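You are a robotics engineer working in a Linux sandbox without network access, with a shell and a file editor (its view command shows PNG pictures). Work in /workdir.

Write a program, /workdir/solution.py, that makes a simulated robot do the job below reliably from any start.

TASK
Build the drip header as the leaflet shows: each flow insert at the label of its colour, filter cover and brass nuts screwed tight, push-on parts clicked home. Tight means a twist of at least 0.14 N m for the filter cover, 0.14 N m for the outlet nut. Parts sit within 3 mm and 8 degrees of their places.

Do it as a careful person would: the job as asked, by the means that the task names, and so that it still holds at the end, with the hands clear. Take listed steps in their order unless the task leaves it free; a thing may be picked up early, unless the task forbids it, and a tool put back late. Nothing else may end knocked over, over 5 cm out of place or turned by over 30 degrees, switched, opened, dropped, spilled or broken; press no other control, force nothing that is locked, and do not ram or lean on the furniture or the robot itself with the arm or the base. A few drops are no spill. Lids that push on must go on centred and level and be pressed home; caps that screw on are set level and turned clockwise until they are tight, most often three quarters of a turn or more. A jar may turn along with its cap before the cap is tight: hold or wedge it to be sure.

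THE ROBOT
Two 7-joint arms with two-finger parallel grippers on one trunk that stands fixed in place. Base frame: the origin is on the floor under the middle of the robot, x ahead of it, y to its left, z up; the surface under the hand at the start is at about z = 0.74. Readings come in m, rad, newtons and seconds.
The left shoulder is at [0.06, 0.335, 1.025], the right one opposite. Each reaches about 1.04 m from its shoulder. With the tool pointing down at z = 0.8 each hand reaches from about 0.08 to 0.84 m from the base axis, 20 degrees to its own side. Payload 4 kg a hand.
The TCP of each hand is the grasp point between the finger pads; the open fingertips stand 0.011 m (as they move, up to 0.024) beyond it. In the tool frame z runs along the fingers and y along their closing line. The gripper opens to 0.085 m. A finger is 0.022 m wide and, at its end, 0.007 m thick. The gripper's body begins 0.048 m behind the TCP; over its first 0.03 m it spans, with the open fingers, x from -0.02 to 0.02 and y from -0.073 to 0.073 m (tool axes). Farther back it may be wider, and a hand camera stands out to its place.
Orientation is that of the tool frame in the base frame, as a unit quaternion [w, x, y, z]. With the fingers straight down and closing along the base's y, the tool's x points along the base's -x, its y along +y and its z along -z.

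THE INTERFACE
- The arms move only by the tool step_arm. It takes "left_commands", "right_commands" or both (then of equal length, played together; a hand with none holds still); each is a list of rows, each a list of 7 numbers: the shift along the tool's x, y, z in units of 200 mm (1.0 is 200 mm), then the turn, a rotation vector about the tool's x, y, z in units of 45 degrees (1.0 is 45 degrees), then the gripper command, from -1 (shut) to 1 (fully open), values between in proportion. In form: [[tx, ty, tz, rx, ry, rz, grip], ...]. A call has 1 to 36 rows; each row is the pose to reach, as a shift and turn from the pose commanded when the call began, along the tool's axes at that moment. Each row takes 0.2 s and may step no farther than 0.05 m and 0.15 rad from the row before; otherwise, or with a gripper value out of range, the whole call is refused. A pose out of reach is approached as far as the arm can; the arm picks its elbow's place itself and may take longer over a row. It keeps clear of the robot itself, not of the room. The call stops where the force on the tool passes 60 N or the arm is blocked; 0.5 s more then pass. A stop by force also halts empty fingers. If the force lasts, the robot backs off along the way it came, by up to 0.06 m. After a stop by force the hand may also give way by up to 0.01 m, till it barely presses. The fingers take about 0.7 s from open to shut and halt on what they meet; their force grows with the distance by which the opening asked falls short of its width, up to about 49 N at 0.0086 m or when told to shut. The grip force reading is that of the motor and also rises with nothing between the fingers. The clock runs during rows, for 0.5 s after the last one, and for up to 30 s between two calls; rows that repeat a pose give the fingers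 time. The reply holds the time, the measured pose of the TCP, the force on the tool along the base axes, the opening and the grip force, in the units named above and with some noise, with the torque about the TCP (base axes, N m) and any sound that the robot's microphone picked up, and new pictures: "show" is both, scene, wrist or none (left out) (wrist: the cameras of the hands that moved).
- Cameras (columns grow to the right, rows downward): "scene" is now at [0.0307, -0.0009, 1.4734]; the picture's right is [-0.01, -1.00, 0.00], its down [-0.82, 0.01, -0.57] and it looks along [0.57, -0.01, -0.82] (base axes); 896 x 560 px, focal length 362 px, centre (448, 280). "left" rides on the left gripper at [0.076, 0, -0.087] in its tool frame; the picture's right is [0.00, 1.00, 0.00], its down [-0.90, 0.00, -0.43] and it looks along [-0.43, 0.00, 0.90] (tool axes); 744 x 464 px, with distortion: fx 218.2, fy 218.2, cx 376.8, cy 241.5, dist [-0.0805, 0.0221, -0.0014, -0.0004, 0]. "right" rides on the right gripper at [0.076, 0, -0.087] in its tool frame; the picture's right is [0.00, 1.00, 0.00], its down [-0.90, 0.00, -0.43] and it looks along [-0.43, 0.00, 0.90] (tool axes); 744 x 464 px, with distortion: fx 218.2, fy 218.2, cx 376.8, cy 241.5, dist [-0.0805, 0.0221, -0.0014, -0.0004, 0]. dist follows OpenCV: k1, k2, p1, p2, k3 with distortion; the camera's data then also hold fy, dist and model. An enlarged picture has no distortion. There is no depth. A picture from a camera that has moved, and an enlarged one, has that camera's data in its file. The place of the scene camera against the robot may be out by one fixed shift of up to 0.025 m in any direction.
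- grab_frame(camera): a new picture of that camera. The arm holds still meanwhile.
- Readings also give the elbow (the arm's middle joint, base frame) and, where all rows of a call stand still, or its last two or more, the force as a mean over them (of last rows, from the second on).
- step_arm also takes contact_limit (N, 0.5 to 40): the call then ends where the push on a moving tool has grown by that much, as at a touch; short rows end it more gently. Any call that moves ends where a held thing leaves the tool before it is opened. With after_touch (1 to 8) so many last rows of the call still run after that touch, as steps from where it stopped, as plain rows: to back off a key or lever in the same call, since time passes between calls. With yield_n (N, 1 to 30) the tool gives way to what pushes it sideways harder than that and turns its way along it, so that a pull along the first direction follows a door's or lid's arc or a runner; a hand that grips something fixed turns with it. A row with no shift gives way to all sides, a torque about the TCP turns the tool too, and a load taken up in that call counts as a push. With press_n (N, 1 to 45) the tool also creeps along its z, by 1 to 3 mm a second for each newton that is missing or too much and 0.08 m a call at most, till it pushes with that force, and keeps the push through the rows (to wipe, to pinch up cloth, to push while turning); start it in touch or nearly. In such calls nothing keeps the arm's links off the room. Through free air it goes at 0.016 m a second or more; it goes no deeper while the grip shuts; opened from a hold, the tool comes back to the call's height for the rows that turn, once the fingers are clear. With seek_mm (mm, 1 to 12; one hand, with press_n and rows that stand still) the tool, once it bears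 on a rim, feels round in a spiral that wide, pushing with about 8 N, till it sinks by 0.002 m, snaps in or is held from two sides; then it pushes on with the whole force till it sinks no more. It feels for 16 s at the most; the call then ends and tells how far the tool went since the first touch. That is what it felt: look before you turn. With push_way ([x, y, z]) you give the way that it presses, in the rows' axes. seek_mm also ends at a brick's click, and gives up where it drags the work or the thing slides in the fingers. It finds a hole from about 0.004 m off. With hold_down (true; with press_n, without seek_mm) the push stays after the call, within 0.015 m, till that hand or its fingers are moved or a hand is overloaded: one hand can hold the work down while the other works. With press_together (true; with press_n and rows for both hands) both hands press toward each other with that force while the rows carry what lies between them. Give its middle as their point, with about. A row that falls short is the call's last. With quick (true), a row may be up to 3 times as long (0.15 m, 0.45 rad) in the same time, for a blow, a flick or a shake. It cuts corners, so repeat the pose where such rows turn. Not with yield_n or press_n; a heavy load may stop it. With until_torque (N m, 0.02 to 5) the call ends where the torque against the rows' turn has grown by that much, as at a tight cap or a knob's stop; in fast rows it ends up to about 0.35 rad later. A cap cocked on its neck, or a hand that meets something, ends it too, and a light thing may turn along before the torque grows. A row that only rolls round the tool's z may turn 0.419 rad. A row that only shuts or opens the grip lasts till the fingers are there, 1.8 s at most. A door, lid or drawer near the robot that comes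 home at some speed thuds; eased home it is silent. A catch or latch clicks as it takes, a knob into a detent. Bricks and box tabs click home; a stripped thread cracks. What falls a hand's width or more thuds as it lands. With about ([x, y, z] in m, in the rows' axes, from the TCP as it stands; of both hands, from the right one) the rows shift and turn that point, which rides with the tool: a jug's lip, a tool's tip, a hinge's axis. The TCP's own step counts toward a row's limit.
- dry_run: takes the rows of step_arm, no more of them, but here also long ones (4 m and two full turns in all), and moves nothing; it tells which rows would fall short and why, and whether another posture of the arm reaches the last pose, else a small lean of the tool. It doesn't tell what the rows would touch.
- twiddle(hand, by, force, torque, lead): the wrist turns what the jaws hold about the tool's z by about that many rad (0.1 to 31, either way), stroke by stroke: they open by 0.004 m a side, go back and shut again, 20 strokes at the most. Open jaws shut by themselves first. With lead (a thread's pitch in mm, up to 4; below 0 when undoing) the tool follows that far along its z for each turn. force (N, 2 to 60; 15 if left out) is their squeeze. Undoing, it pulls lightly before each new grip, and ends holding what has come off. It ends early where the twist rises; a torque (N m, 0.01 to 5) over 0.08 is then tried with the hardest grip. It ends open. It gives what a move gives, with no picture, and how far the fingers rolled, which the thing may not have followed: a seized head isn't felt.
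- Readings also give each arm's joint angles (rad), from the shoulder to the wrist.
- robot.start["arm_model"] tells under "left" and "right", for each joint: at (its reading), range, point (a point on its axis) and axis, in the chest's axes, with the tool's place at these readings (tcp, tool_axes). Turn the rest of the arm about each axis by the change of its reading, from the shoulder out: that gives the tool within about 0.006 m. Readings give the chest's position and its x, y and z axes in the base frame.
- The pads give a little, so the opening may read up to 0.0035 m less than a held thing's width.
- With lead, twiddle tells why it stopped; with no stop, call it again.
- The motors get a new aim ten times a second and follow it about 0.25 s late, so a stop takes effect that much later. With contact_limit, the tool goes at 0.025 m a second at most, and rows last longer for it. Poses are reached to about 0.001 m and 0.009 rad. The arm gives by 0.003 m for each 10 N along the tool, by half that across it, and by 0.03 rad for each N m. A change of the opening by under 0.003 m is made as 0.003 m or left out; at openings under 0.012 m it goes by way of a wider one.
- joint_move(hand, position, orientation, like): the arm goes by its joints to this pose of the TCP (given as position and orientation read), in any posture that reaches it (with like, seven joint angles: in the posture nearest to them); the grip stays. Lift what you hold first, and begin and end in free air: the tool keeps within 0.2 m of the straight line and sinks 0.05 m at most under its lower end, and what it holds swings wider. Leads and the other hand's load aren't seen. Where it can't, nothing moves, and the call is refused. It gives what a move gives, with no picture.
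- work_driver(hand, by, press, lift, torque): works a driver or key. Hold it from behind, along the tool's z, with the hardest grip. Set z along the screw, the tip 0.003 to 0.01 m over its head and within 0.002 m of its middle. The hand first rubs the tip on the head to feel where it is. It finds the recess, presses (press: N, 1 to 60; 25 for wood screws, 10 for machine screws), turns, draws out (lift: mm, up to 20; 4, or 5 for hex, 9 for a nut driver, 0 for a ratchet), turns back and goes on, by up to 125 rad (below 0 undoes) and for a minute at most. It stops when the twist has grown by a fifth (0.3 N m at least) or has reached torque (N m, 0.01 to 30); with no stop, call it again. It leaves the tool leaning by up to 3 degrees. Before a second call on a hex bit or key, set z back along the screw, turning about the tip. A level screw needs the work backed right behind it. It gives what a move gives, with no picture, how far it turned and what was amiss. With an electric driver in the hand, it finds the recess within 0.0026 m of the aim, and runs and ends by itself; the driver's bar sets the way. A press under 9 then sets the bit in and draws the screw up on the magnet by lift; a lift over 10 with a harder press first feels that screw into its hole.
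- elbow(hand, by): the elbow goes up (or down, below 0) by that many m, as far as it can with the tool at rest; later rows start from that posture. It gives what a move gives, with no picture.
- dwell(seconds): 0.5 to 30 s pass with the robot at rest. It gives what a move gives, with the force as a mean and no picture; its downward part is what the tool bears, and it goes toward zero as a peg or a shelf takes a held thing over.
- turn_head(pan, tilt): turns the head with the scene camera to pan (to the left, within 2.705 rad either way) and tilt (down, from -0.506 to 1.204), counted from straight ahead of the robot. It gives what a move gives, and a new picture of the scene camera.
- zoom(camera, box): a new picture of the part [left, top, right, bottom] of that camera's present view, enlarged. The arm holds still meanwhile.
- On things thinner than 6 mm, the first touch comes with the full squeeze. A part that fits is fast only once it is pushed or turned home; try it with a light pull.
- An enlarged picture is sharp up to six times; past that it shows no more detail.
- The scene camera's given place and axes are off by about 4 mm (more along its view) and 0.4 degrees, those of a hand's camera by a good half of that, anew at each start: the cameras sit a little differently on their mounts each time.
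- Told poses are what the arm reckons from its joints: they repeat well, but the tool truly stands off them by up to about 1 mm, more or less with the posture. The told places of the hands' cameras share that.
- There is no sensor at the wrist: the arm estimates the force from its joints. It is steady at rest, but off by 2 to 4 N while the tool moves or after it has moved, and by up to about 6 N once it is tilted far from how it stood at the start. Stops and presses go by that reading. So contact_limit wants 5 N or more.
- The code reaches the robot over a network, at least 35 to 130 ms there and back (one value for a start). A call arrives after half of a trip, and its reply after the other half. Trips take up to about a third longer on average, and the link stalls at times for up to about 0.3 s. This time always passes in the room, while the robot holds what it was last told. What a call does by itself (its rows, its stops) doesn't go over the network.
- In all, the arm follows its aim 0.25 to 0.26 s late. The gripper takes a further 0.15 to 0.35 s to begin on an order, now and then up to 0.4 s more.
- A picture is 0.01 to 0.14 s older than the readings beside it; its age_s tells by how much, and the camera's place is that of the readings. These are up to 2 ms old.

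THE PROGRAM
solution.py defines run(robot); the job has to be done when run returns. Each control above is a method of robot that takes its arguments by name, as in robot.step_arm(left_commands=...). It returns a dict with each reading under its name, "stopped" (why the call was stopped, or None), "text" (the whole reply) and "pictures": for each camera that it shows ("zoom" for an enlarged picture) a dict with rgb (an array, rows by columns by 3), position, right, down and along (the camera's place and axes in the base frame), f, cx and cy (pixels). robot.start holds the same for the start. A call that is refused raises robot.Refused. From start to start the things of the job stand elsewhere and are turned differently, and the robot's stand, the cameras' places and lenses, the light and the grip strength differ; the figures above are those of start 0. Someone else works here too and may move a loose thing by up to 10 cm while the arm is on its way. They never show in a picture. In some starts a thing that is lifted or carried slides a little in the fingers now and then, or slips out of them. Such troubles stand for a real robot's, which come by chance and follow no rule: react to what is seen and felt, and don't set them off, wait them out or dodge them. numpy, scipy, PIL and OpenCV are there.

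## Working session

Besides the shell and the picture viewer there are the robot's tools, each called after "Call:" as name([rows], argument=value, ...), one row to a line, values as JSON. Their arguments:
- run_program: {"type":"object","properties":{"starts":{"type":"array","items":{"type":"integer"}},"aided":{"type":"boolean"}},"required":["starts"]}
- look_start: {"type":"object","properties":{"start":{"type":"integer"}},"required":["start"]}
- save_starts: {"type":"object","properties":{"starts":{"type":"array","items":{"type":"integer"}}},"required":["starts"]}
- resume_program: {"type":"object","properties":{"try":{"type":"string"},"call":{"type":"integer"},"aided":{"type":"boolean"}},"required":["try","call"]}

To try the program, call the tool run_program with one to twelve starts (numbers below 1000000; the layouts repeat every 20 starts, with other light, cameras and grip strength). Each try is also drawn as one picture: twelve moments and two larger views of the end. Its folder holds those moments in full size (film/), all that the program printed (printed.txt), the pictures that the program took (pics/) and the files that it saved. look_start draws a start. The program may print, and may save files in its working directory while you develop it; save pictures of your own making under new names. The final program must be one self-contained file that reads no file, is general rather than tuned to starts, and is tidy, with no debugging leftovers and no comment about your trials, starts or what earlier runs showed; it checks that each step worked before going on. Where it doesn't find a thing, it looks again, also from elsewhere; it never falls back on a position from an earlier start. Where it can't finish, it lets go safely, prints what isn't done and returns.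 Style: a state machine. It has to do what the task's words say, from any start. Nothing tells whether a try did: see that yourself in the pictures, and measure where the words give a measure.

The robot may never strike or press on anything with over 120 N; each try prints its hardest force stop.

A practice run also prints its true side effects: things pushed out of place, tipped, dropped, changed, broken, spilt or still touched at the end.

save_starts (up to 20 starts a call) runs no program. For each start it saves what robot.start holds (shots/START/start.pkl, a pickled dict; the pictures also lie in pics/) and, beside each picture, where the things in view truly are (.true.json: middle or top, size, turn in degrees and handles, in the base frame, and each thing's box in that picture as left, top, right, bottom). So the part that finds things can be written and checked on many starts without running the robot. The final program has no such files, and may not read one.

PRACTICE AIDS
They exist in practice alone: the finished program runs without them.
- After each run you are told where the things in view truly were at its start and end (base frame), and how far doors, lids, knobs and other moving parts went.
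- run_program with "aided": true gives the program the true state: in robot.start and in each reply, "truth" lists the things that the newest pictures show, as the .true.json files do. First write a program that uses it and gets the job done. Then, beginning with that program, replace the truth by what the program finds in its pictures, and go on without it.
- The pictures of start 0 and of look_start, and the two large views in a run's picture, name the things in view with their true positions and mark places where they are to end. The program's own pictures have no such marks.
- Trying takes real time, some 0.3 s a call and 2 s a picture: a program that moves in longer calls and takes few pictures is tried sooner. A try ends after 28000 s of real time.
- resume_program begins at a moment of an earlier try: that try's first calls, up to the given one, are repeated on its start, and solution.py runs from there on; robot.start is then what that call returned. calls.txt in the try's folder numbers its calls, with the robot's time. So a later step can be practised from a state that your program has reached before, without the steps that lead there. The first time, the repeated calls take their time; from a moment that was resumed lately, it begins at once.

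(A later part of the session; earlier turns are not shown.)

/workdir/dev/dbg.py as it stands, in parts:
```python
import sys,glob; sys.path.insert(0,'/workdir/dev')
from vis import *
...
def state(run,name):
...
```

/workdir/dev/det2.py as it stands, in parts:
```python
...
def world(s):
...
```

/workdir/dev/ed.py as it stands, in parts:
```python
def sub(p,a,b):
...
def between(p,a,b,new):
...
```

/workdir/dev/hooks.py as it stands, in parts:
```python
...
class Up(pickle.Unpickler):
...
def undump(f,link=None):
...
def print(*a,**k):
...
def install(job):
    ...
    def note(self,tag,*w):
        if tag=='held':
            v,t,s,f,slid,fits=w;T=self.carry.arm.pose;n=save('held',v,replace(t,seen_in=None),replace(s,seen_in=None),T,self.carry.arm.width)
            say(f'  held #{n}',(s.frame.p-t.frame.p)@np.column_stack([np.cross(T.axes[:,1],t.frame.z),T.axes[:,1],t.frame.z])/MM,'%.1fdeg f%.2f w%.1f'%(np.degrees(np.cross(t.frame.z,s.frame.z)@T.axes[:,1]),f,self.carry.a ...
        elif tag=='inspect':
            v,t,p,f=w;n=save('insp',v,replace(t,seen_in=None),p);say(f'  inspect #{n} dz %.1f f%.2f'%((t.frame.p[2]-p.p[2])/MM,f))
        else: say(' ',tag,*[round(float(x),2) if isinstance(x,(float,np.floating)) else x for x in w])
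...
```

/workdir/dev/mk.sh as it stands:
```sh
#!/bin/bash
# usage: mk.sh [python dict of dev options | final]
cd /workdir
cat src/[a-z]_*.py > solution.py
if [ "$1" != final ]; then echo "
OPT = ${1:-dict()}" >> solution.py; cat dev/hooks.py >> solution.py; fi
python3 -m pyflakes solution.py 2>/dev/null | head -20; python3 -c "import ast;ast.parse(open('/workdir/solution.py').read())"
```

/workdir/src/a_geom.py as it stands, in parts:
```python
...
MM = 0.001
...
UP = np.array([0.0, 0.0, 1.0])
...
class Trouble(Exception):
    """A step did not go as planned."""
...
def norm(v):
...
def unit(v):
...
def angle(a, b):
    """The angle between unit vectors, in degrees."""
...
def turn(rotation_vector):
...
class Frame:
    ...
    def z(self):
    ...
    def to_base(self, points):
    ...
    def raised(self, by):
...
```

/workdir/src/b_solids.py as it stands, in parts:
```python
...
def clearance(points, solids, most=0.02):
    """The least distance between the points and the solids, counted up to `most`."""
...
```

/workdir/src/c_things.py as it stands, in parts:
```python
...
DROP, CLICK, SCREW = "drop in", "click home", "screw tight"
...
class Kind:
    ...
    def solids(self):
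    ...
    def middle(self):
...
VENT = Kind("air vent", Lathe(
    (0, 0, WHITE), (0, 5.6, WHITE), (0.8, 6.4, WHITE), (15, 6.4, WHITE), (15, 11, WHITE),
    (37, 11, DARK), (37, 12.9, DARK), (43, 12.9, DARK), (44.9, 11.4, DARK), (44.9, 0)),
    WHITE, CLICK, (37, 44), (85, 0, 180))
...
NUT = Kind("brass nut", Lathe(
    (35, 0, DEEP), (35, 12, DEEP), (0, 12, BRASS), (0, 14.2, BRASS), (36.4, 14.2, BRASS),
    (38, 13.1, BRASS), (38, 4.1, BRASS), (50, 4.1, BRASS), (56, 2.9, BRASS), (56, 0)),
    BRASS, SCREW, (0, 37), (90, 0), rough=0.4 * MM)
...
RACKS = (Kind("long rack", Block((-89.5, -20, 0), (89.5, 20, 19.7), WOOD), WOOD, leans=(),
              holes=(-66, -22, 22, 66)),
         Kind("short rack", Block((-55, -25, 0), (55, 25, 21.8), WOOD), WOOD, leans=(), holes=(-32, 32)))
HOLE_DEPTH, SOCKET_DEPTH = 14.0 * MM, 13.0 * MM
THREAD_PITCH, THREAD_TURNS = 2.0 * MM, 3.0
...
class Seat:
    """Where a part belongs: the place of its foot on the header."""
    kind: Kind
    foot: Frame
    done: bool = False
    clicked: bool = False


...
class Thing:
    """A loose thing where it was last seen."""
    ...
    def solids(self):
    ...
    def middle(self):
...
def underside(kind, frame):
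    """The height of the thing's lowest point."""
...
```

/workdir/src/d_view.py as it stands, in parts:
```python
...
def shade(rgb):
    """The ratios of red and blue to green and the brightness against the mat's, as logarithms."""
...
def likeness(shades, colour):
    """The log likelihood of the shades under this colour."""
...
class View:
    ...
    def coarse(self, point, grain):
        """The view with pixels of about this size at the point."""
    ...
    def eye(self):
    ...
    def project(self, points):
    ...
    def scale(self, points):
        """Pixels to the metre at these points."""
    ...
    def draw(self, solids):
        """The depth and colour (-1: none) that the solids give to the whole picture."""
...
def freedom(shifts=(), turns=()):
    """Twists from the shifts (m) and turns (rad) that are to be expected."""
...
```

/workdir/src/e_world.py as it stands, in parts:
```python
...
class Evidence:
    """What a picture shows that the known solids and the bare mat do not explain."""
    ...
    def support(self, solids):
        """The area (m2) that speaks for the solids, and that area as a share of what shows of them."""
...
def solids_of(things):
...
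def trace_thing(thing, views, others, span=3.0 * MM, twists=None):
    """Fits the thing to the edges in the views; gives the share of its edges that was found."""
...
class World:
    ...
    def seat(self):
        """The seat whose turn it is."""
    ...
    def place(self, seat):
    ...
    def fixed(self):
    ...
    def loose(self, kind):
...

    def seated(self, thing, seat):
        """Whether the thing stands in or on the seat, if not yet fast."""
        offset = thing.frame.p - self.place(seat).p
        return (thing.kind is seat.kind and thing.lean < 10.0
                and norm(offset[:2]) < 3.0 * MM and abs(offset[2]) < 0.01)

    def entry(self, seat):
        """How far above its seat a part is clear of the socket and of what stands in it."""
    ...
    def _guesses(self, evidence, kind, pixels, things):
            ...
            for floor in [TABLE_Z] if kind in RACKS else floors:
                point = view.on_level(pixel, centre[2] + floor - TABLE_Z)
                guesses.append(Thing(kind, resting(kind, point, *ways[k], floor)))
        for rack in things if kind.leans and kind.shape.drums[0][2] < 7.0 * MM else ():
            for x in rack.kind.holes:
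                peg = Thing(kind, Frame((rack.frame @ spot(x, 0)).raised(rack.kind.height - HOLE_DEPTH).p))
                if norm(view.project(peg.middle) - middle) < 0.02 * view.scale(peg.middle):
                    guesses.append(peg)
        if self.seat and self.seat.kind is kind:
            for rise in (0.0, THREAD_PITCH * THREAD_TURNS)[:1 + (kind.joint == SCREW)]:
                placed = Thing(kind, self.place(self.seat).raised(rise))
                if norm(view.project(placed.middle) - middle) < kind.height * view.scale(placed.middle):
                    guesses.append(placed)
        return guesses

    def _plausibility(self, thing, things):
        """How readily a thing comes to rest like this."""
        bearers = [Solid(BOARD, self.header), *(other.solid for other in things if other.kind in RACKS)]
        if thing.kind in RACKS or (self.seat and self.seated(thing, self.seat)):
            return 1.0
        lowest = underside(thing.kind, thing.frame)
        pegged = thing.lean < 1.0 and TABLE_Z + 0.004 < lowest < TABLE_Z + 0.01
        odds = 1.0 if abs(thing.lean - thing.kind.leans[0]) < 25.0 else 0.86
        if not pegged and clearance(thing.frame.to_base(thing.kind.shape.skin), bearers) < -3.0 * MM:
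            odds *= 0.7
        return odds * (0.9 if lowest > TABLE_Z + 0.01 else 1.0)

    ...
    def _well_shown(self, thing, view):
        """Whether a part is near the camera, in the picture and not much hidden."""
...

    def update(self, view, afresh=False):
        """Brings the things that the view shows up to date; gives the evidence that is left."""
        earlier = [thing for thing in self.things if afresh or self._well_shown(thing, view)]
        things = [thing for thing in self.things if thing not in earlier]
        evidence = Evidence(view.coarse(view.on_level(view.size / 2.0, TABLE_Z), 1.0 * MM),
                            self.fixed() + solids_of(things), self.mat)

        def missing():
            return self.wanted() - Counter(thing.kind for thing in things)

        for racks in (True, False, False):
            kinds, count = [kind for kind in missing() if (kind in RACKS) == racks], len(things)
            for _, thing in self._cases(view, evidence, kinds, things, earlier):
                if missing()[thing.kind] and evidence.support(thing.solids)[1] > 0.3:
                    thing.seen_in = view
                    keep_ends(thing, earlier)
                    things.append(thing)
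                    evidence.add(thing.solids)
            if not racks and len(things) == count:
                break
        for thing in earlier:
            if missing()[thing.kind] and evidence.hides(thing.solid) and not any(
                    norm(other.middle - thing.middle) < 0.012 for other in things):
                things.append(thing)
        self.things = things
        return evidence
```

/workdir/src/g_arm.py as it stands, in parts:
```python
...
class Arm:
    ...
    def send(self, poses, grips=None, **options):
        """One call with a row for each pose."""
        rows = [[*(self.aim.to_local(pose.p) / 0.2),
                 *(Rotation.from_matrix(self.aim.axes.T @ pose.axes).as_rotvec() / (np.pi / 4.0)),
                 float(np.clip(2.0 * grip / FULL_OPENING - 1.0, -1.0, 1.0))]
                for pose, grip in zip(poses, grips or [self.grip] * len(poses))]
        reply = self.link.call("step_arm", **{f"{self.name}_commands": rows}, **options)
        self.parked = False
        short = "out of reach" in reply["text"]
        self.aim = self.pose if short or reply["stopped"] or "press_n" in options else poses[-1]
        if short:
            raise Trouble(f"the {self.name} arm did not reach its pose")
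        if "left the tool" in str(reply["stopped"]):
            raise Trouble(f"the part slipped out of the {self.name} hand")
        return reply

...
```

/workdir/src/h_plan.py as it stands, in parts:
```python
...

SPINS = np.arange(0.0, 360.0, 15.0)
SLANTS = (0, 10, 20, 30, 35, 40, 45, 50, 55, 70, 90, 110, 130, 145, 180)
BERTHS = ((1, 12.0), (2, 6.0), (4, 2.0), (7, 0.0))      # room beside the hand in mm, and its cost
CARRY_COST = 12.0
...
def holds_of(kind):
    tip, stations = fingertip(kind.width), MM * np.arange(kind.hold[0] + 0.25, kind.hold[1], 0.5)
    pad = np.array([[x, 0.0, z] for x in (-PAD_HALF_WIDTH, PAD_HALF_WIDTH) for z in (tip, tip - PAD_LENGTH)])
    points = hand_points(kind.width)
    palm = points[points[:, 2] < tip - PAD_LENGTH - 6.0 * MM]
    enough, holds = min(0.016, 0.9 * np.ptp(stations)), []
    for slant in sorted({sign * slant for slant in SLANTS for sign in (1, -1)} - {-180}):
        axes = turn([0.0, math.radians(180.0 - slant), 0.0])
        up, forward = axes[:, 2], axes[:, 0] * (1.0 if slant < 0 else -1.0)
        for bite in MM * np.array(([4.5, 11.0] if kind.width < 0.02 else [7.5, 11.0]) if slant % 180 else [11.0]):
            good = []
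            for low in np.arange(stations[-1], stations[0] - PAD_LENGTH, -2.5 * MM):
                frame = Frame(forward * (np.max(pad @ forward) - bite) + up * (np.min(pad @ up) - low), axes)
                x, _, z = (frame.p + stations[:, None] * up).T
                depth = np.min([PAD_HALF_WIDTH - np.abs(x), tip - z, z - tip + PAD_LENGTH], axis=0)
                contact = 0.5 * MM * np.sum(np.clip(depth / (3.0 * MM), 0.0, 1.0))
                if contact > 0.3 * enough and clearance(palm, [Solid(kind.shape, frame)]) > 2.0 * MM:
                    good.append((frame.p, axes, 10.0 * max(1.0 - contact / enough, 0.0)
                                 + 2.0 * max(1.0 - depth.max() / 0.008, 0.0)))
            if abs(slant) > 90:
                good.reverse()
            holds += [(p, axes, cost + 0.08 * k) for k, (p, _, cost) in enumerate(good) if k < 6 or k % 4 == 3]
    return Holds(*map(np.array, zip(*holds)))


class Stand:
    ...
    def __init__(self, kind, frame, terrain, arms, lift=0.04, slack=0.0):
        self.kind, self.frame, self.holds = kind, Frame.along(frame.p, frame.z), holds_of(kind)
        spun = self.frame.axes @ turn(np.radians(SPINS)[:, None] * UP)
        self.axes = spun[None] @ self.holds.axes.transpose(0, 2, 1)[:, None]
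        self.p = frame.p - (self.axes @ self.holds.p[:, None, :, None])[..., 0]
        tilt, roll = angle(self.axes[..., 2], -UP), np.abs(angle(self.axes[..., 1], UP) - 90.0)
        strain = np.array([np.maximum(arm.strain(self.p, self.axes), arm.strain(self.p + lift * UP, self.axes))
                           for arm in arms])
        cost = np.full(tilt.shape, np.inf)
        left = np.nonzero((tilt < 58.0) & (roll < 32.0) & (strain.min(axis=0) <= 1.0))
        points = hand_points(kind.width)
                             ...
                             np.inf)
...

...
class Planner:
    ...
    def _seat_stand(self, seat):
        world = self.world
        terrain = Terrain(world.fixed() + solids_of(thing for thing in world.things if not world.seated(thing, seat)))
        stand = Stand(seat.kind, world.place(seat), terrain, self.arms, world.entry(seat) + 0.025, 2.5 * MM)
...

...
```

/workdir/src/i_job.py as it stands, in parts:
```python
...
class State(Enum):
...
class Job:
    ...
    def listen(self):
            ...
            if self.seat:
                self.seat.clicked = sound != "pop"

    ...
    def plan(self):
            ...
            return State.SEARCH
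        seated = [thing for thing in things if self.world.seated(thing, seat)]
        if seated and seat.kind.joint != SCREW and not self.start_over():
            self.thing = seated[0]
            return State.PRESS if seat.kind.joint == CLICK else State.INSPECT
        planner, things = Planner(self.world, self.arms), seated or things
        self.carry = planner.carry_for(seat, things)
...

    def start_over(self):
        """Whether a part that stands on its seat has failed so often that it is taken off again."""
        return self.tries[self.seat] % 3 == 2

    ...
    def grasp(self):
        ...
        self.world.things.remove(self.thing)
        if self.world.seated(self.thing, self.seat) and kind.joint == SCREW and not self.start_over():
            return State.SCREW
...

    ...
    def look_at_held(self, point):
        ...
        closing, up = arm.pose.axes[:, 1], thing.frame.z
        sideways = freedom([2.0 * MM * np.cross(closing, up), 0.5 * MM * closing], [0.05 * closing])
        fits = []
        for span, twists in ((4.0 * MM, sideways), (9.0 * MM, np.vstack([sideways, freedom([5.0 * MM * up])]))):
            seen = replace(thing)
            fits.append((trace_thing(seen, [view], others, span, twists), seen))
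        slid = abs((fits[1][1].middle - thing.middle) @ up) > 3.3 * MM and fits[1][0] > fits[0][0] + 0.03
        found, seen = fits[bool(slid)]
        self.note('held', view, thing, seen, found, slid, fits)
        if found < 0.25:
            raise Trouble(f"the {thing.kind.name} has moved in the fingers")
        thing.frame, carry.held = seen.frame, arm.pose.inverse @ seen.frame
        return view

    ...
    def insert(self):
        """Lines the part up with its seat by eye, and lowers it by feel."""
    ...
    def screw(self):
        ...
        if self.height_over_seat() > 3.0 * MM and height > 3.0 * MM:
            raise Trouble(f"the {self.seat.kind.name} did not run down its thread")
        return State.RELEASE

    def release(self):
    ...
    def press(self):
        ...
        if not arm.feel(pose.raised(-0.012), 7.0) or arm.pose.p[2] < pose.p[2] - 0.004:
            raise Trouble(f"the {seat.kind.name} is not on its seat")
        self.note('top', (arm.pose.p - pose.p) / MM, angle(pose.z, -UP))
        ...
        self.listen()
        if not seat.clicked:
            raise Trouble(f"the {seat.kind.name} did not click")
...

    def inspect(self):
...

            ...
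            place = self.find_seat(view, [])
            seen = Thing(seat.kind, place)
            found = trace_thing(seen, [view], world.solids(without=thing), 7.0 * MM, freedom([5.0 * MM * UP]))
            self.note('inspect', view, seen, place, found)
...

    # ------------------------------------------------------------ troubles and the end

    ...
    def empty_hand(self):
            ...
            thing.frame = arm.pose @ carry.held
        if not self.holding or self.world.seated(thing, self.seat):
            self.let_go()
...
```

```bash
cd /workdir && cat dev/ed.py && cat > dev/e1.py <<'E'
import sys;sys.path.insert(0,'/workdir/dev')
from ed import *
sub('c_things',"    clicked: bool = False\n","    fast: bool = False          # its part has clicked home or been turned tight\n")
# world
sub('e_world','''        if self.seat and self.seat.kind is kind:
            for rise in (0.0, THREAD_PITCH * THREAD_TURNS)[:1 + (kind.joint == SCREW)]:
                placed = Thing(kind, self.place(self.seat).raised(rise))
                if norm(view.project(placed.middle) - middle) < kind.height * view.scale(placed.middle):
                    guesses.append(placed)
''','')
sub('e_world','''        if thing.kind in RACKS or (self.seat and self.seated(thing, self.seat)):
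            return 1.0
        lowest = underside(thing.kind, thing.frame)
''','''        if thing.kind in RACKS:
            return 1.0
        lowest, skin = underside(thing.kind, thing.frame), thing.frame.to_base(thing.kind.shape.skin)
''')
sub('e_world','''        if not pegged and clearance(thing.frame.to_base(thing.kind.shape.skin), bearers) < -3.0 * MM:
            odds *= 0.7
''','''        if not pegged and clearance(skin, bearers + self.fixed()) < -3.0 * MM:
            odds *= 0.7
''')
sub('e_world','''    def update(self, view, afresh=False):
        """Brings the things that the view shows up to date; gives the evidence that is left."""
        earlier = [thing for thing in self.things if afresh or self._well_shown(thing, view)]
        things = [thing for thing in self.things if thing not in earlier]
''','''    def on_seat(self, view, place):
        """The part whose turn it is, if a close view shows it standing at or a little above this place."""
        thing = Thing(self.seat.kind, place, seen_in=view)
        others = self.fixed() + solids_of(other for other in self.things if not self.seated(other))
        found = trace_thing(thing, [view], others, 7.0 * MM, freedom([5.0 * MM * UP]))
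        share = Evidence(view.coarse(thing.middle, 1.0 * MM), others).support(thing.solids)[1]
        return thing if found + share > (-0.25 if thing.kind.colour == GLASS else 0.4) else None

    def clear_seat(self):
        """Forgets a part that was taken to stand on the seat."""
        self.things = [thing for thing in self.things if not self.seated(thing)]

    def update(self, view, afresh=False):
        """Brings the things that the view shows up to date; gives the evidence that is left."""
        if self.seat and self._well_shown(Thing(self.seat.kind, self.place(self.seat)), view):
            self.clear_seat()
            self.things += filter(None, [self.on_seat(view, self.place(self.seat))])
        earlier = [thing for thing in self.things
                   if not self.seated(thing) and (afresh or self._well_shown(thing, view))]
        things = [thing for thing in self.things if thing not in earlier]
''')
sub('e_world','''    def seated(self, thing, seat):
        """Whether the thing stands in or on the seat, if not yet fast."""
        offset = thing.frame.p - self.place(seat).p
        return (thing.kind is seat.kind and thing.lean < 10.0
                and norm(offset[:2]) < 3.0 * MM and abs(offset[2]) < 0.01)
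''','''    def seated(self, thing):
        """Whether the thing stands in or on the seat whose turn it is, if not yet fast."""
        if not self.seat or thing.kind is not self.seat.kind:
            return False
        offset = thing.frame.p - self.place(self.seat).p
        return thing.lean < 10.0 and norm(offset[:2]) < 3.0 * MM and abs(offset[2]) < 0.01
''')
sub('h_plan',"not world.seated(thing, seat))","not world.seated(thing))")
# planner: finer rolls for lying parts, a shallower bite
sub('h_plan',"SPINS = np.arange(0.0, 360.0, 15.0)\n","""SPINS = np.arange(0.0, 360.0, 15.0)
ROLLS = np.array([side + roll for side in (90.0, 270.0) for roll in (-30, -22, -15, -9, -4, 0, 4, 9, 15, 22, 30)])
""")
sub('h_plan',"spun = self.frame.axes @ turn(np.radians(SPINS)[:, None] * UP)","spun = self.frame.axes @ turn(np.radians(SPINS if abs(frame.z[2]) > 0.8 else ROLLS)[:, None] * UP)")
sub('h_plan',"""        for bite in MM * np.array(([4.5, 11.0] if kind.width < 0.02 else [7.5, 11.0]) if slant % 180 else [11.0]):
""","""        for bite in MM * np.array([4.5, 7.5, 11.0] if slant % 180 else [11.0]):
""")
sub('h_plan',"2.0 * max(1.0 - depth.max() / 0.008, 0.0)))","8.0 * max(1.0 - depth.max() / 0.008, 0.0) ** 2))")
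# arm
sub('g_arm','''        if "left the tool" in str(reply["stopped"]):
            raise''','''        if "left the tool" in str(reply["stopped"]) and len(poses) > 1:
            raise''')
# job
sub('i_job','self.seat.clicked = sound != "pop"','self.seat.fast = sound != "pop"')
sub('i_job','''        seated = [thing for thing in things if self.world.seated(thing, seat)]
        if seated and seat.kind.joint != SCREW and not self.start_over():
            self.thing = seated[0]
            return State.PRESS if seat.kind.joint == CLICK else State.INSPECT
''','''        seated = [thing for thing in things if self.world.seated(thing)]
        if seated and not self.start_over():
            self.thing = seated[0]
            if seat.kind.joint == CLICK and (self.popped or not seat.fast):
                return State.PRESS
            if seat.kind.joint == DROP or seat.fast:
                return State.INSPECT
''')
sub('i_job','return self.tries[self.seat] % 3 == 2','return self.tries[self.seat] % 3 == 2 and not self.seat.fast')
sub('i_job','if self.world.seated(self.thing, self.seat) and','if self.world.seated(self.thing) and')
sub('i_job','self.world.seated(thing, self.seat):','self.world.seated(thing):')
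between('i_job',"        sideways = freedom([2.0 * MM * np.cross","        if found < 0.25:",'''        fits = []
        for span, sideways, lengthways in MM * np.array([[4.0, 2.0, 0.01], [10.0, 0.7, 6.0]]):
            seen = replace(thing)
            twists = freedom([sideways * np.cross(closing, up), 0.5 * MM * closing, lengthways * up], [0.05 * closing])
            fits.append((trace_thing(seen, [view], others, span, twists), seen))
            if fits[0][0] > 0.3 and norm(fits[0][1].middle - thing.middle) < 3.3 * MM:
                break
        found, seen = max(fits, key=lambda entry: entry[0] + 8.0 * (thing.middle - entry[1].middle)[2])
        self.note('held', view, thing, seen, found, len(fits) > 1, fits)
''')
sub('i_job','''            raise Trouble(f"the {self.seat.kind.name} did not run down its thread")
''','''            raise Trouble(f"the {self.seat.kind.name} did not run down its thread")
        self.seat.fast = True
''')
sub('i_job','''            raise Trouble(f"the {seat.kind.name} is not on its seat")''','''            self.world.clear_seat()
            raise Trouble(f"the {seat.kind.name} is not on its seat")''')
sub('i_job','if not seat.clicked:','if not seat.fast:')
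between('i_job',"            seen = Thing(seat.kind, place)\n","    # ------------------------------------------------------------ troubles",'''            seen = world.on_seat(view, place)
            self.note('inspect', view, seen or thing, place, bool(seen))
            if seen and abs(seen.frame.p[2] - place.p[2]) < 2.5 * MM:
                world.clear_seat()
                seat.done = True
                return State.PLAN
        if not seen:
            world.clear_seat()
        seat.fast = False
        raise Trouble(f"the {seat.kind.name} is not at its place")

''')
E
python3 dev/e1.py && sed -i "s/'free dz %.1f f%.2f'%((fits\[1\]\[1\].middle-t.middle)@t.frame.z\/MM,fits\[1\]\[0\]),'SLID' if slid else ''/'SLID? %s'%[(round(a,2),(b.middle-t.middle)\/MM) for a,b in fits] if slid else ''/" dev/hooks.py && grep -n SLID dev/hooks.py | cut -c150- ; dev/mk.sh; grep -n "seated(" src/*.py | cut -c1-150
```

```text
def sub(p,a,b):
    p='/workdir/src/'+p if '/' not in p else p
    s=open(p).read(); assert s.count(a)==1,(p,a,s.count(a)); open(p,'w').write(s.replace(a,b))
def between(p,a,b,new):
    "replace from the start of a up to (not including) b"
    p='/workdir/src/'+p if '/' not in p else p
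    s=open(p).read(); assert s.count(a)==1,(a,s.count(a)); i=s.index(a); j=s.index(b,i) if b else len(s); open(p,'w').write(s[:i]+new+s[j:])
src/e_world.py:191:    def seated(self, thing, seat):
src/e_world.py:338:        if thing.kind in RACKS or (self.seat and self.seated(thing, self.seat)):
src/h_plan.py:122:        terrain = Terrain(world.fixed() + solids_of(thing for thing in world.things if not world.seated(thing, seat)))
src/i_job.py:193:        seated = [thing for thing in things if self.world.seated(thing, seat)]
src/i_job.py:267:        if self.world.seated(self.thing, self.seat) and kind.joint == SCREW and not self.start_over():
src/i_job.py:490:        if not self.holding or self.world.seated(thing, self.seat):Traceback (most recent call last):
  File "/workdir/dev/e1.py", line 3, in <module>
    sub('c_things',"    clicked: bool = False\n","    fast: bool = False          # its part has clicked home or been turned tight\n")
    ~~~^^^^^^^^^^^^^^^^^^^^^^^^^^^^^^^^^^^^^^^^^^^^^^^^^^^^^^^^^^^^^^^^^^^^^^^^^^^^^^^^^^^^^^^^^^^^^^^^^^^^^^^^^^^^^^^^^^^^^^^^^^^^^^^
  File "/workdir/dev/ed.py", line 3, in sub
    s=open(p).read(); assert s.count(a)==1,(p,a,s.count(a)); open(p,'w').write(s.replace(a,b))
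      ~~~~^^^
FileNotFoundError: [Errno 2] No such file or directory: '/workdir/src/c_things'
```

```bash
cd /workdir && sed -i "s#p='/workdir/src/'+p if '/' not in p else p#p='/workdir/src/'+p.replace('.py','')+'.py' if '/' not in p else p#" dev/ed.py && python3 - <<'E'
s=open('/workdir/dev/e1.py').read()
s=s.replace('''        if not seen:
            world.clear_seat()
        seat.fast = False
''','''        if seen:
            seat.fast = False
        else:
            world.clear_seat()
''')
s+='''
sub('i_job',"""        for entry in sorted({self.world.entry(self.seat), SOCKET_DEPTH}, reverse=True):""","""        self.seat.fast = False
        for entry in sorted({self.world.entry(self.seat), SOCKET_DEPTH}, reverse=True):""")
'''
open('/workdir/dev/e1.py','w').write(s)
E
python3 dev/e1.py && sed -i "s/'free dz %.1f f%.2f'%((fits\[1\]\[1\].middle-t.middle)@t.frame.z\/MM,fits\[1\]\[0\]),'SLID' if slid else ''/'SLID? %s'%[(round(a,2),(b.middle-t.middle)\/MM) for a,b in fits] if slid else ''/" dev/hooks.py && grep -n SLID dev/hooks.py | cut -c150- ; dev/mk.sh; cd dev; head -20 vis.py; export OMP_NUM_THREADS=1 OPENBLAS_NUM_THREADS=1; python3 t1.py | head -30
```

```text
.1f'%(np.degrees(np.cross(t.frame.z,s.frame.z)@T.axes[:,1]),f,self.carry.arm.width/MM),'SLID? %s'%[(round(a,2),(b.middle-t.middle)/MM) for a,b in fits] if slid else '')
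import sys; sys.path.insert(0,'/workdir/dev')
from core import *
from data import load,sheet,Image,pickle
class Cam:
    def __init__(s): s.mount=Frame(np.zeros(3)); s.mat=None
def mkview(z,cam):
    v=View(z,cam,Frame(z['tcp'],z['R']) if 'tcp' in z else None); v.z=z; return v
def overlay(v,solids,occ=(),k=1,gamma=0.75,col=(0,255,255)):
    im=(255*np.clip(v.rgb/255,0,1)**gamma).astype(np.uint8)
    if k!=1: im=cv2.resize(im,None,fx=k,fy=k,interpolation=cv2.INTER_CUBIC)
    o=v.eye.p
    for s in solids:
        P,T=s.shape.edges(s.frame.to_local(o),0.0015);P=s.frame.to_base(P)
        d=cast(list(solids)+list(occ),o,unit(P-o))[0]
        for p in v.project(P[d>norm(P-o)-0.0015]):
            if v.shows(p): cv2.circle(im,(int((p[0]+.5)*k*16-8),int((p[1]+.5)*k*16-8)),10,col,-1,cv2.LINE_AA,4)
    return im
[ 0.8  -0.27  0.75] 90.2327949289414 -84.58821534568645 True [ 0.67 -0.02  0.74]
[(array([ 0.79, -0.23,  0.72]), array([1.01, 0.25, 1.04]))]
0 0
1 149Traceback (most recent call last):
  File "/workdir/dev/t1.py", line 9, in <module>
    H=src.holds[h];print('  slant %.0f'%np.degrees(np.arctan2(H.z[0],-H.z[2])),(H.p/MM).round(),SPINS[ok[h]],src.cost[a][h].min().round(1))
                                                                                                ~~~~~^^^^^^^
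IndexError: boolean index did not match indexed array along axis 0; size of axis is 24 but size of corresponding boolean axis is 22
```

```bash
cd /workdir/dev && export OMP_NUM_THREADS=1 OPENBLAS_NUM_THREADS=1; grep -E 'lost|new' ../runs/017*/log.txt | grep -v cover | cut -c9-170; python3 - <<'E'
from dbg import *
for s in (1,4,6,7,8,9,10,11):
    job=state(f'017_start{s}','004?_plan')
    print(s,[(t.middle[:2]*1000).round().astype(int).tolist() for t in job.world.things if t.kind is NUT])
E
cat det2.py | head -40
```

```text
017_start10/log.txt:[431 774s]   update #34 11 -> 11 lost ['handwheel'] new ['handwheel[ 321. -262.  749.]l0']
017_start10/log.txt:[1036 1874s]   update #82 3 -> 4 new ['pressure gauge[737. 227. 761.]l88']
017_start10/log.txt:[1056 1920s]   update #89 3 -> 4 new ['pressure gauge[730. 221. 768.]l58']
017_start10/log.txt:[1065 1934s]   update #90 4 -> 3 lost ['pressure gauge'] missing ['pressure gauge']
017_start10/log.txt:[1076 1968s]   update #94 3 -> 4 new ['pressure gauge[730. 221. 768.]l58']
017_start10/log.txt:[1088 1985s]   update #95 4 -> 3 lost ['pressure gauge'] missing ['pressure gauge']
017_start10/log.txt:[1099 2014s]   update #99 3 -> 4 new ['pressure gauge[729. 221. 768.]l58']
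017_start10/log.txt:[1110 2040s]   update #103 3 -> 4 new ['pressure gauge[729. 222. 768.]l57']
017_start10/log.txt:[1122 2057s]   update #104 4 -> 3 lost ['pressure gauge'] missing ['pressure gauge']
017_start10/log.txt:[1124 2066s]   update #105 3 -> 4 new ['pressure gauge[731. 224. 761.]l88']
017_start10/log.txt:[1141 2089s]   update #106 4 -> 3 lost ['pressure gauge'] missing ['pressure gauge']
017_start10/log.txt:[1174 2178s]   update #118 3 -> 4 new ['pressure gauge[729. 221. 768.]l58']
017_start6/log.txt:[1098 2039s]   update #86 4 -> 3 lost ['pressure gauge'] missing ['pressure gauge']
017_start6/log.txt:[1116 2094s]   update #92 4 -> 3 lost ['pressure gauge'] missing ['pressure gauge']
017_start6/log.txt:[1135 2151s]   update #98 4 -> 3 lost ['pressure gauge'] missing ['pressure gauge']
017_start6/log.txt:[1153 2206s]   update #104 4 -> 3 lost ['pressure gauge'] missing ['pressure gauge']
017_start6/log.txt:[1171 2262s]   update #110 4 -> 3 lost ['pressure gauge'] missing ['pressure gauge']
017_start6/log.txt:[1189 2318s]   update #116 4 -> 3 lost ['pressure gauge'] missing ['pressure gauge']
017_start9/log.txt:[261 507s]   update #20 16 -> 15 lost ['air vent'] missing ['air vent']
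017_start9/log.txt:[266 514s]   update #21 15 -> 16 new ['air vent[369. 204. 751.]l85']
017_start9/log.txt:[268 525s]   update #22 16 -> 15 lost ['air vent'] missing ['air vent']
017_start9/log.txt:[273 531s]   update #23 15 -> 16 new ['air vent[369. 204. 752.]l85']
017_start9/log.txt:[586 1063s]   update #49 7 -> 8 new ['green flow insert[498. -21. 746.]l90']
017_start9/log.txt:[667 1212s]   update #57 5 -> 6 new ['brass nut[ 513. -216.  754.]l90']
1 [[475, -423], [318, -222], [505, -216], [562, -114]]
4 [[573, -464], [695, -296], [578, -248], [568, -372]]
6 [[577, -107], [558, -239], [466, -254], [454, -352]]
7 [[640, -262], [484, -275], [548, -335], [559, -112]]
8 [[556, -230], [540, -57], [640, -192], [799, -268]]
9 [[601, -255], [734, -423], [513, -217], [494, -137]]
10 [[671, -318], [543, -78], [681, -237], [467, -55]]
11 [[295, -272], [319, -164], [489, -112], [546, -94]]
from det import *
KN={k.name:k for k in [*NM.values(),*RACKS]}
def world(s):
    w=pickle.load(open(f'/workdir/dev/w{s}.pkl','rb'));W=World();W.header=Frame(w[1]);W.labels=(BLUE,YELLOW,GREEN,ORANGE);W.seats=leaflet_steps(W.labels);W.mat=w[4]
    W.leaflet=[Solid(Block(a/MM,b/MM,WHITE),Frame(p,R),False) for a,b,p,R in w[5]]
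    W.things=[Thing(KN[k],Frame(p,R)) for k,p,R in w[0]];return W
def hview(s,W,z,C={}):
    if (s,z['hand']) not in C: C[s,z['hand']]=cal(s,z['hand'])
    c,H=C[s,z['hand']];d=H.p-W.header.p
    return mk({**z,'position':z['position']-d,'tcp':z['tcp']-d},c)
if __name__=='__main__':
  R={}
  for s in map(int,sys.argv[1:]):
    L,T=load(s);W=world(s);t0=time.time();n=0
    for i,z in enumerate(L):
        if z['tag'] not in NM: continue
        v=hview(s,W,z);n+=1
        inview=W.things;ev=W.update(v);th=W.things;W.things=inview;st=ev.strange(z['P']*[1,1,0]+.74*UP,.06)/MM/MM
        t=[t for t in T if np.allclose(t['centre'],z['P'])]
        e=compare(th,t);c=[x for x in th if x.kind is NM[z['tag']]]
        if c:
            x=min(c,key=lambda x:norm(x.middle-z['P']));R[s,i]=(x.kind.name,x.frame.p,x.frame.axes,1-x.sure,(x.middle-z['P'])/MM,x.lean-t[0]['tilt'])
        if e or len(th)!=len(inview) or st>40: print(s,i,z['tag'],e,round(st),len(th),len(inview),[x.kind.name for x in inview if all(norm(x.middle-y.middle)>.015 for y in th)])
    print(s,'t',round((time.time()-t0)/n,2),flush=True)
  pickle.dump(R,open(f'r{sys.argv[1]}.pkl','wb'))
```

```bash
cd /workdir/dev && export OMP_NUM_THREADS=1 OPENBLAS_NUM_THREADS=1; grep -A9 'update #20' ../runs/017_start9/log.txt | cut -c1-160; python3 dbg.py 017_start9 20 22 24
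```

```text
[261 507s]   update #20 16 -> 15 lost ['air vent'] missing ['air vent']
[261 507s] SURVEY
[266 514s]   update #21 15 -> 16 new ['air vent[369. 204. 751.]l85']
[268 525s]   update #22 16 -> 15 lost ['air vent'] missing ['air vent']
[268 525s] SURVEY
[273 531s]   update #23 15 -> 16 new ['air vent[369. 204. 752.]l85']
[275 542s]   update #24 16 -> 16
[275 542s] GRASP air vent left lean 85  looks 3 (0.393,0.218,0.770) q197 t-45 r-0 s0.55 -> (0.718,-0.169,0.841) q110 t40 r0 s0.67 seat 
[291 566s]   held #25 [-0.04 -0.09  0.  ] -0.5deg f0.89 w25.2 free dz -0.1 f0.89 
[291 566s]   seat [-0.64 -0.28  0.21] 0.86
```

View /workdir/dev/o.png

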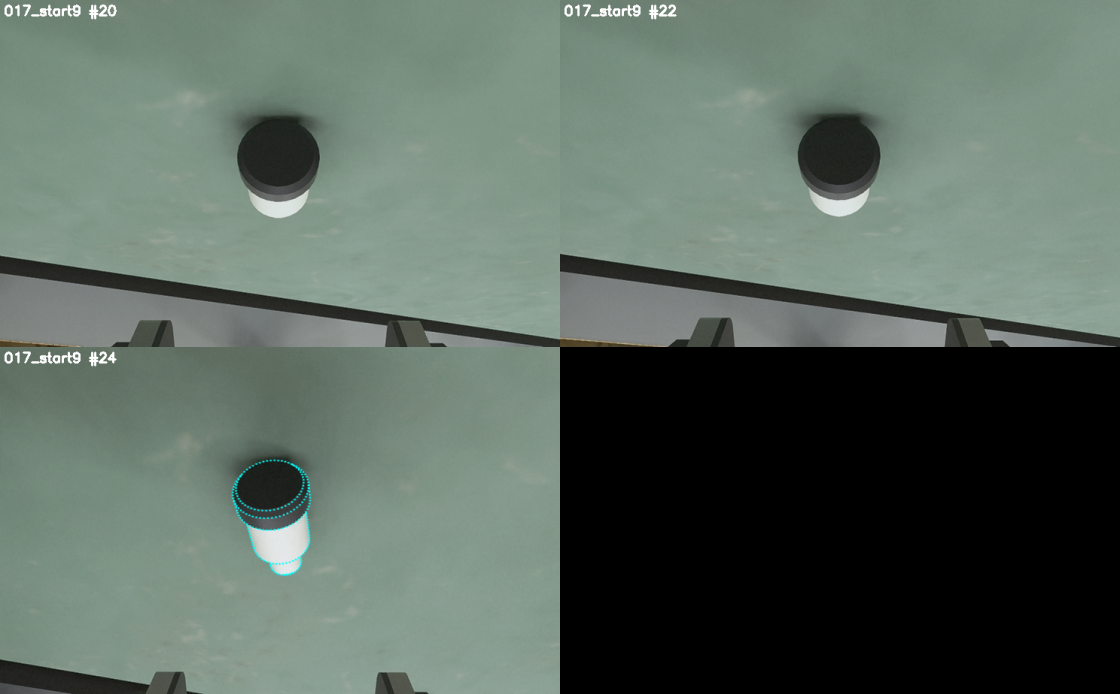

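```bash
cd /workdir/dev && export OMP_NUM_THREADS=1 OPENBLAS_NUM_THREADS=1; python3 - <<'E'
from dbg import *
import glob
for f in sorted(glob.glob('/workdir/runs/017*/d02*_upd.pkl')):
    W,T,v,af=undump(f)
    for t in W.loose(VENT):
      if not af and W._well_shown(t,v):
        cv=v.coarse(t.middle,MM);ev=Evidence(cv,W.solids(t),W.mat)
        d,c=cv.draw(t.solids);sh=shade(cv.rgb)[cv2.erode((c==DARK).astype(np.uint8),np.ones((3,3)))>0]
        print(f[14:-8],'elev %.0f'%(90-angle(unit(v.eye.p-t.middle),UP)),'share %.2f'%ev.support(t.solids)[1],np.median(sh,0),np.percentile(sh[:,2],[10,90]),'lik',np.median(likeness(sh,DARK)),'open',ev.open[c>=0].mean().round(2))
E
```

```text
017_start1/d023 elev 39 share 0.80 [-0.03 -0.03 -1.37] [-1.42 -0.89] lik 2.5373054 open 1.0
017_start11/d022 elev 36 share 0.79 [-0.05 -0.02 -1.33] [-1.39 -0.81] lik 2.83317 open 1.0
017_start6/d020 elev 27 share 0.31 [-0.06 -0.11 -1.54] [-1.61 -1.05] lik -0.14009929 open 1.0
017_start7/d020 elev 40 share 0.87 [-0.03  0.   -1.27] [-1.32 -0.8 ] lik 3.355691 open 1.0
017_start8/d024 elev 70 share 0.93 [ 0.    0.02 -0.89] [-1.14 -0.79] lik 4.038903 open 1.0
017_start8/d026 elev 36 share 0.75 [-0.03 -0.05 -1.56] [-1.61 -0.83] lik 1.1960526 open 1.0
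017_start9/d020 elev 27 share 0.11 [-0.09 -0.11 -1.62] [-1.65 -0.97] lik -0.9018836 open 1.0
017_start9/d022 elev 27 share 0.05 [-0.09 -0.12 -1.63] [-1.68 -1.  ] lik -1.3872733 open 1.0
017_start9/d024 elev 45 share 0.51 [-0.07 -0.08 -1.73] [-1.77 -0.87] lik -0.44303226 open 1.0
```

```bash
cd /workdir; sed -n '573,579p' runs/017_start9/calls.txt | tr '\n' ';'; echo; grep -H -B1 'slipped out\|left the tool' runs/01[4-6]*/log.txt | cut -c6-200
```

```text
573 1045.1 s step_arm;574 1046.1 s step_arm;575 1047.2 s step_arm;576 1048.6 s step_arm;577 1049.8 s step_arm;578 1053.2 s step_arm;579 1054.0 s step_arm;
015_start0/log.txt-[336 659s] GRASP handwheel left lean 0  looks 1 (0.438,0.087,0.771) q63 t0 r0 s0.90 -> (0.677,0.024,0.819) q237 t0 r0 s0.59 seat 
015_start0/log.txt:[348 675s] !! BRING: the left arm was stopped: stopped in row 7 (left hand): the held thing left the tool; the commanded pose is now the measured one

015_start5/log.txt-[449 817s] GRASP handwheel right lean 0  looks 1 (0.319,-0.284,0.770) q176 t-20 r0 s0.79 -> (0.679,-0.062,0.818) q108 t-20 r0 s0.68 seat 
015_start5/log.txt:[461 832s] !! BRING: the right arm was stopped: stopped in row 9 (right hand): the held thing left the tool; the commanded pose is now the measured one
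```

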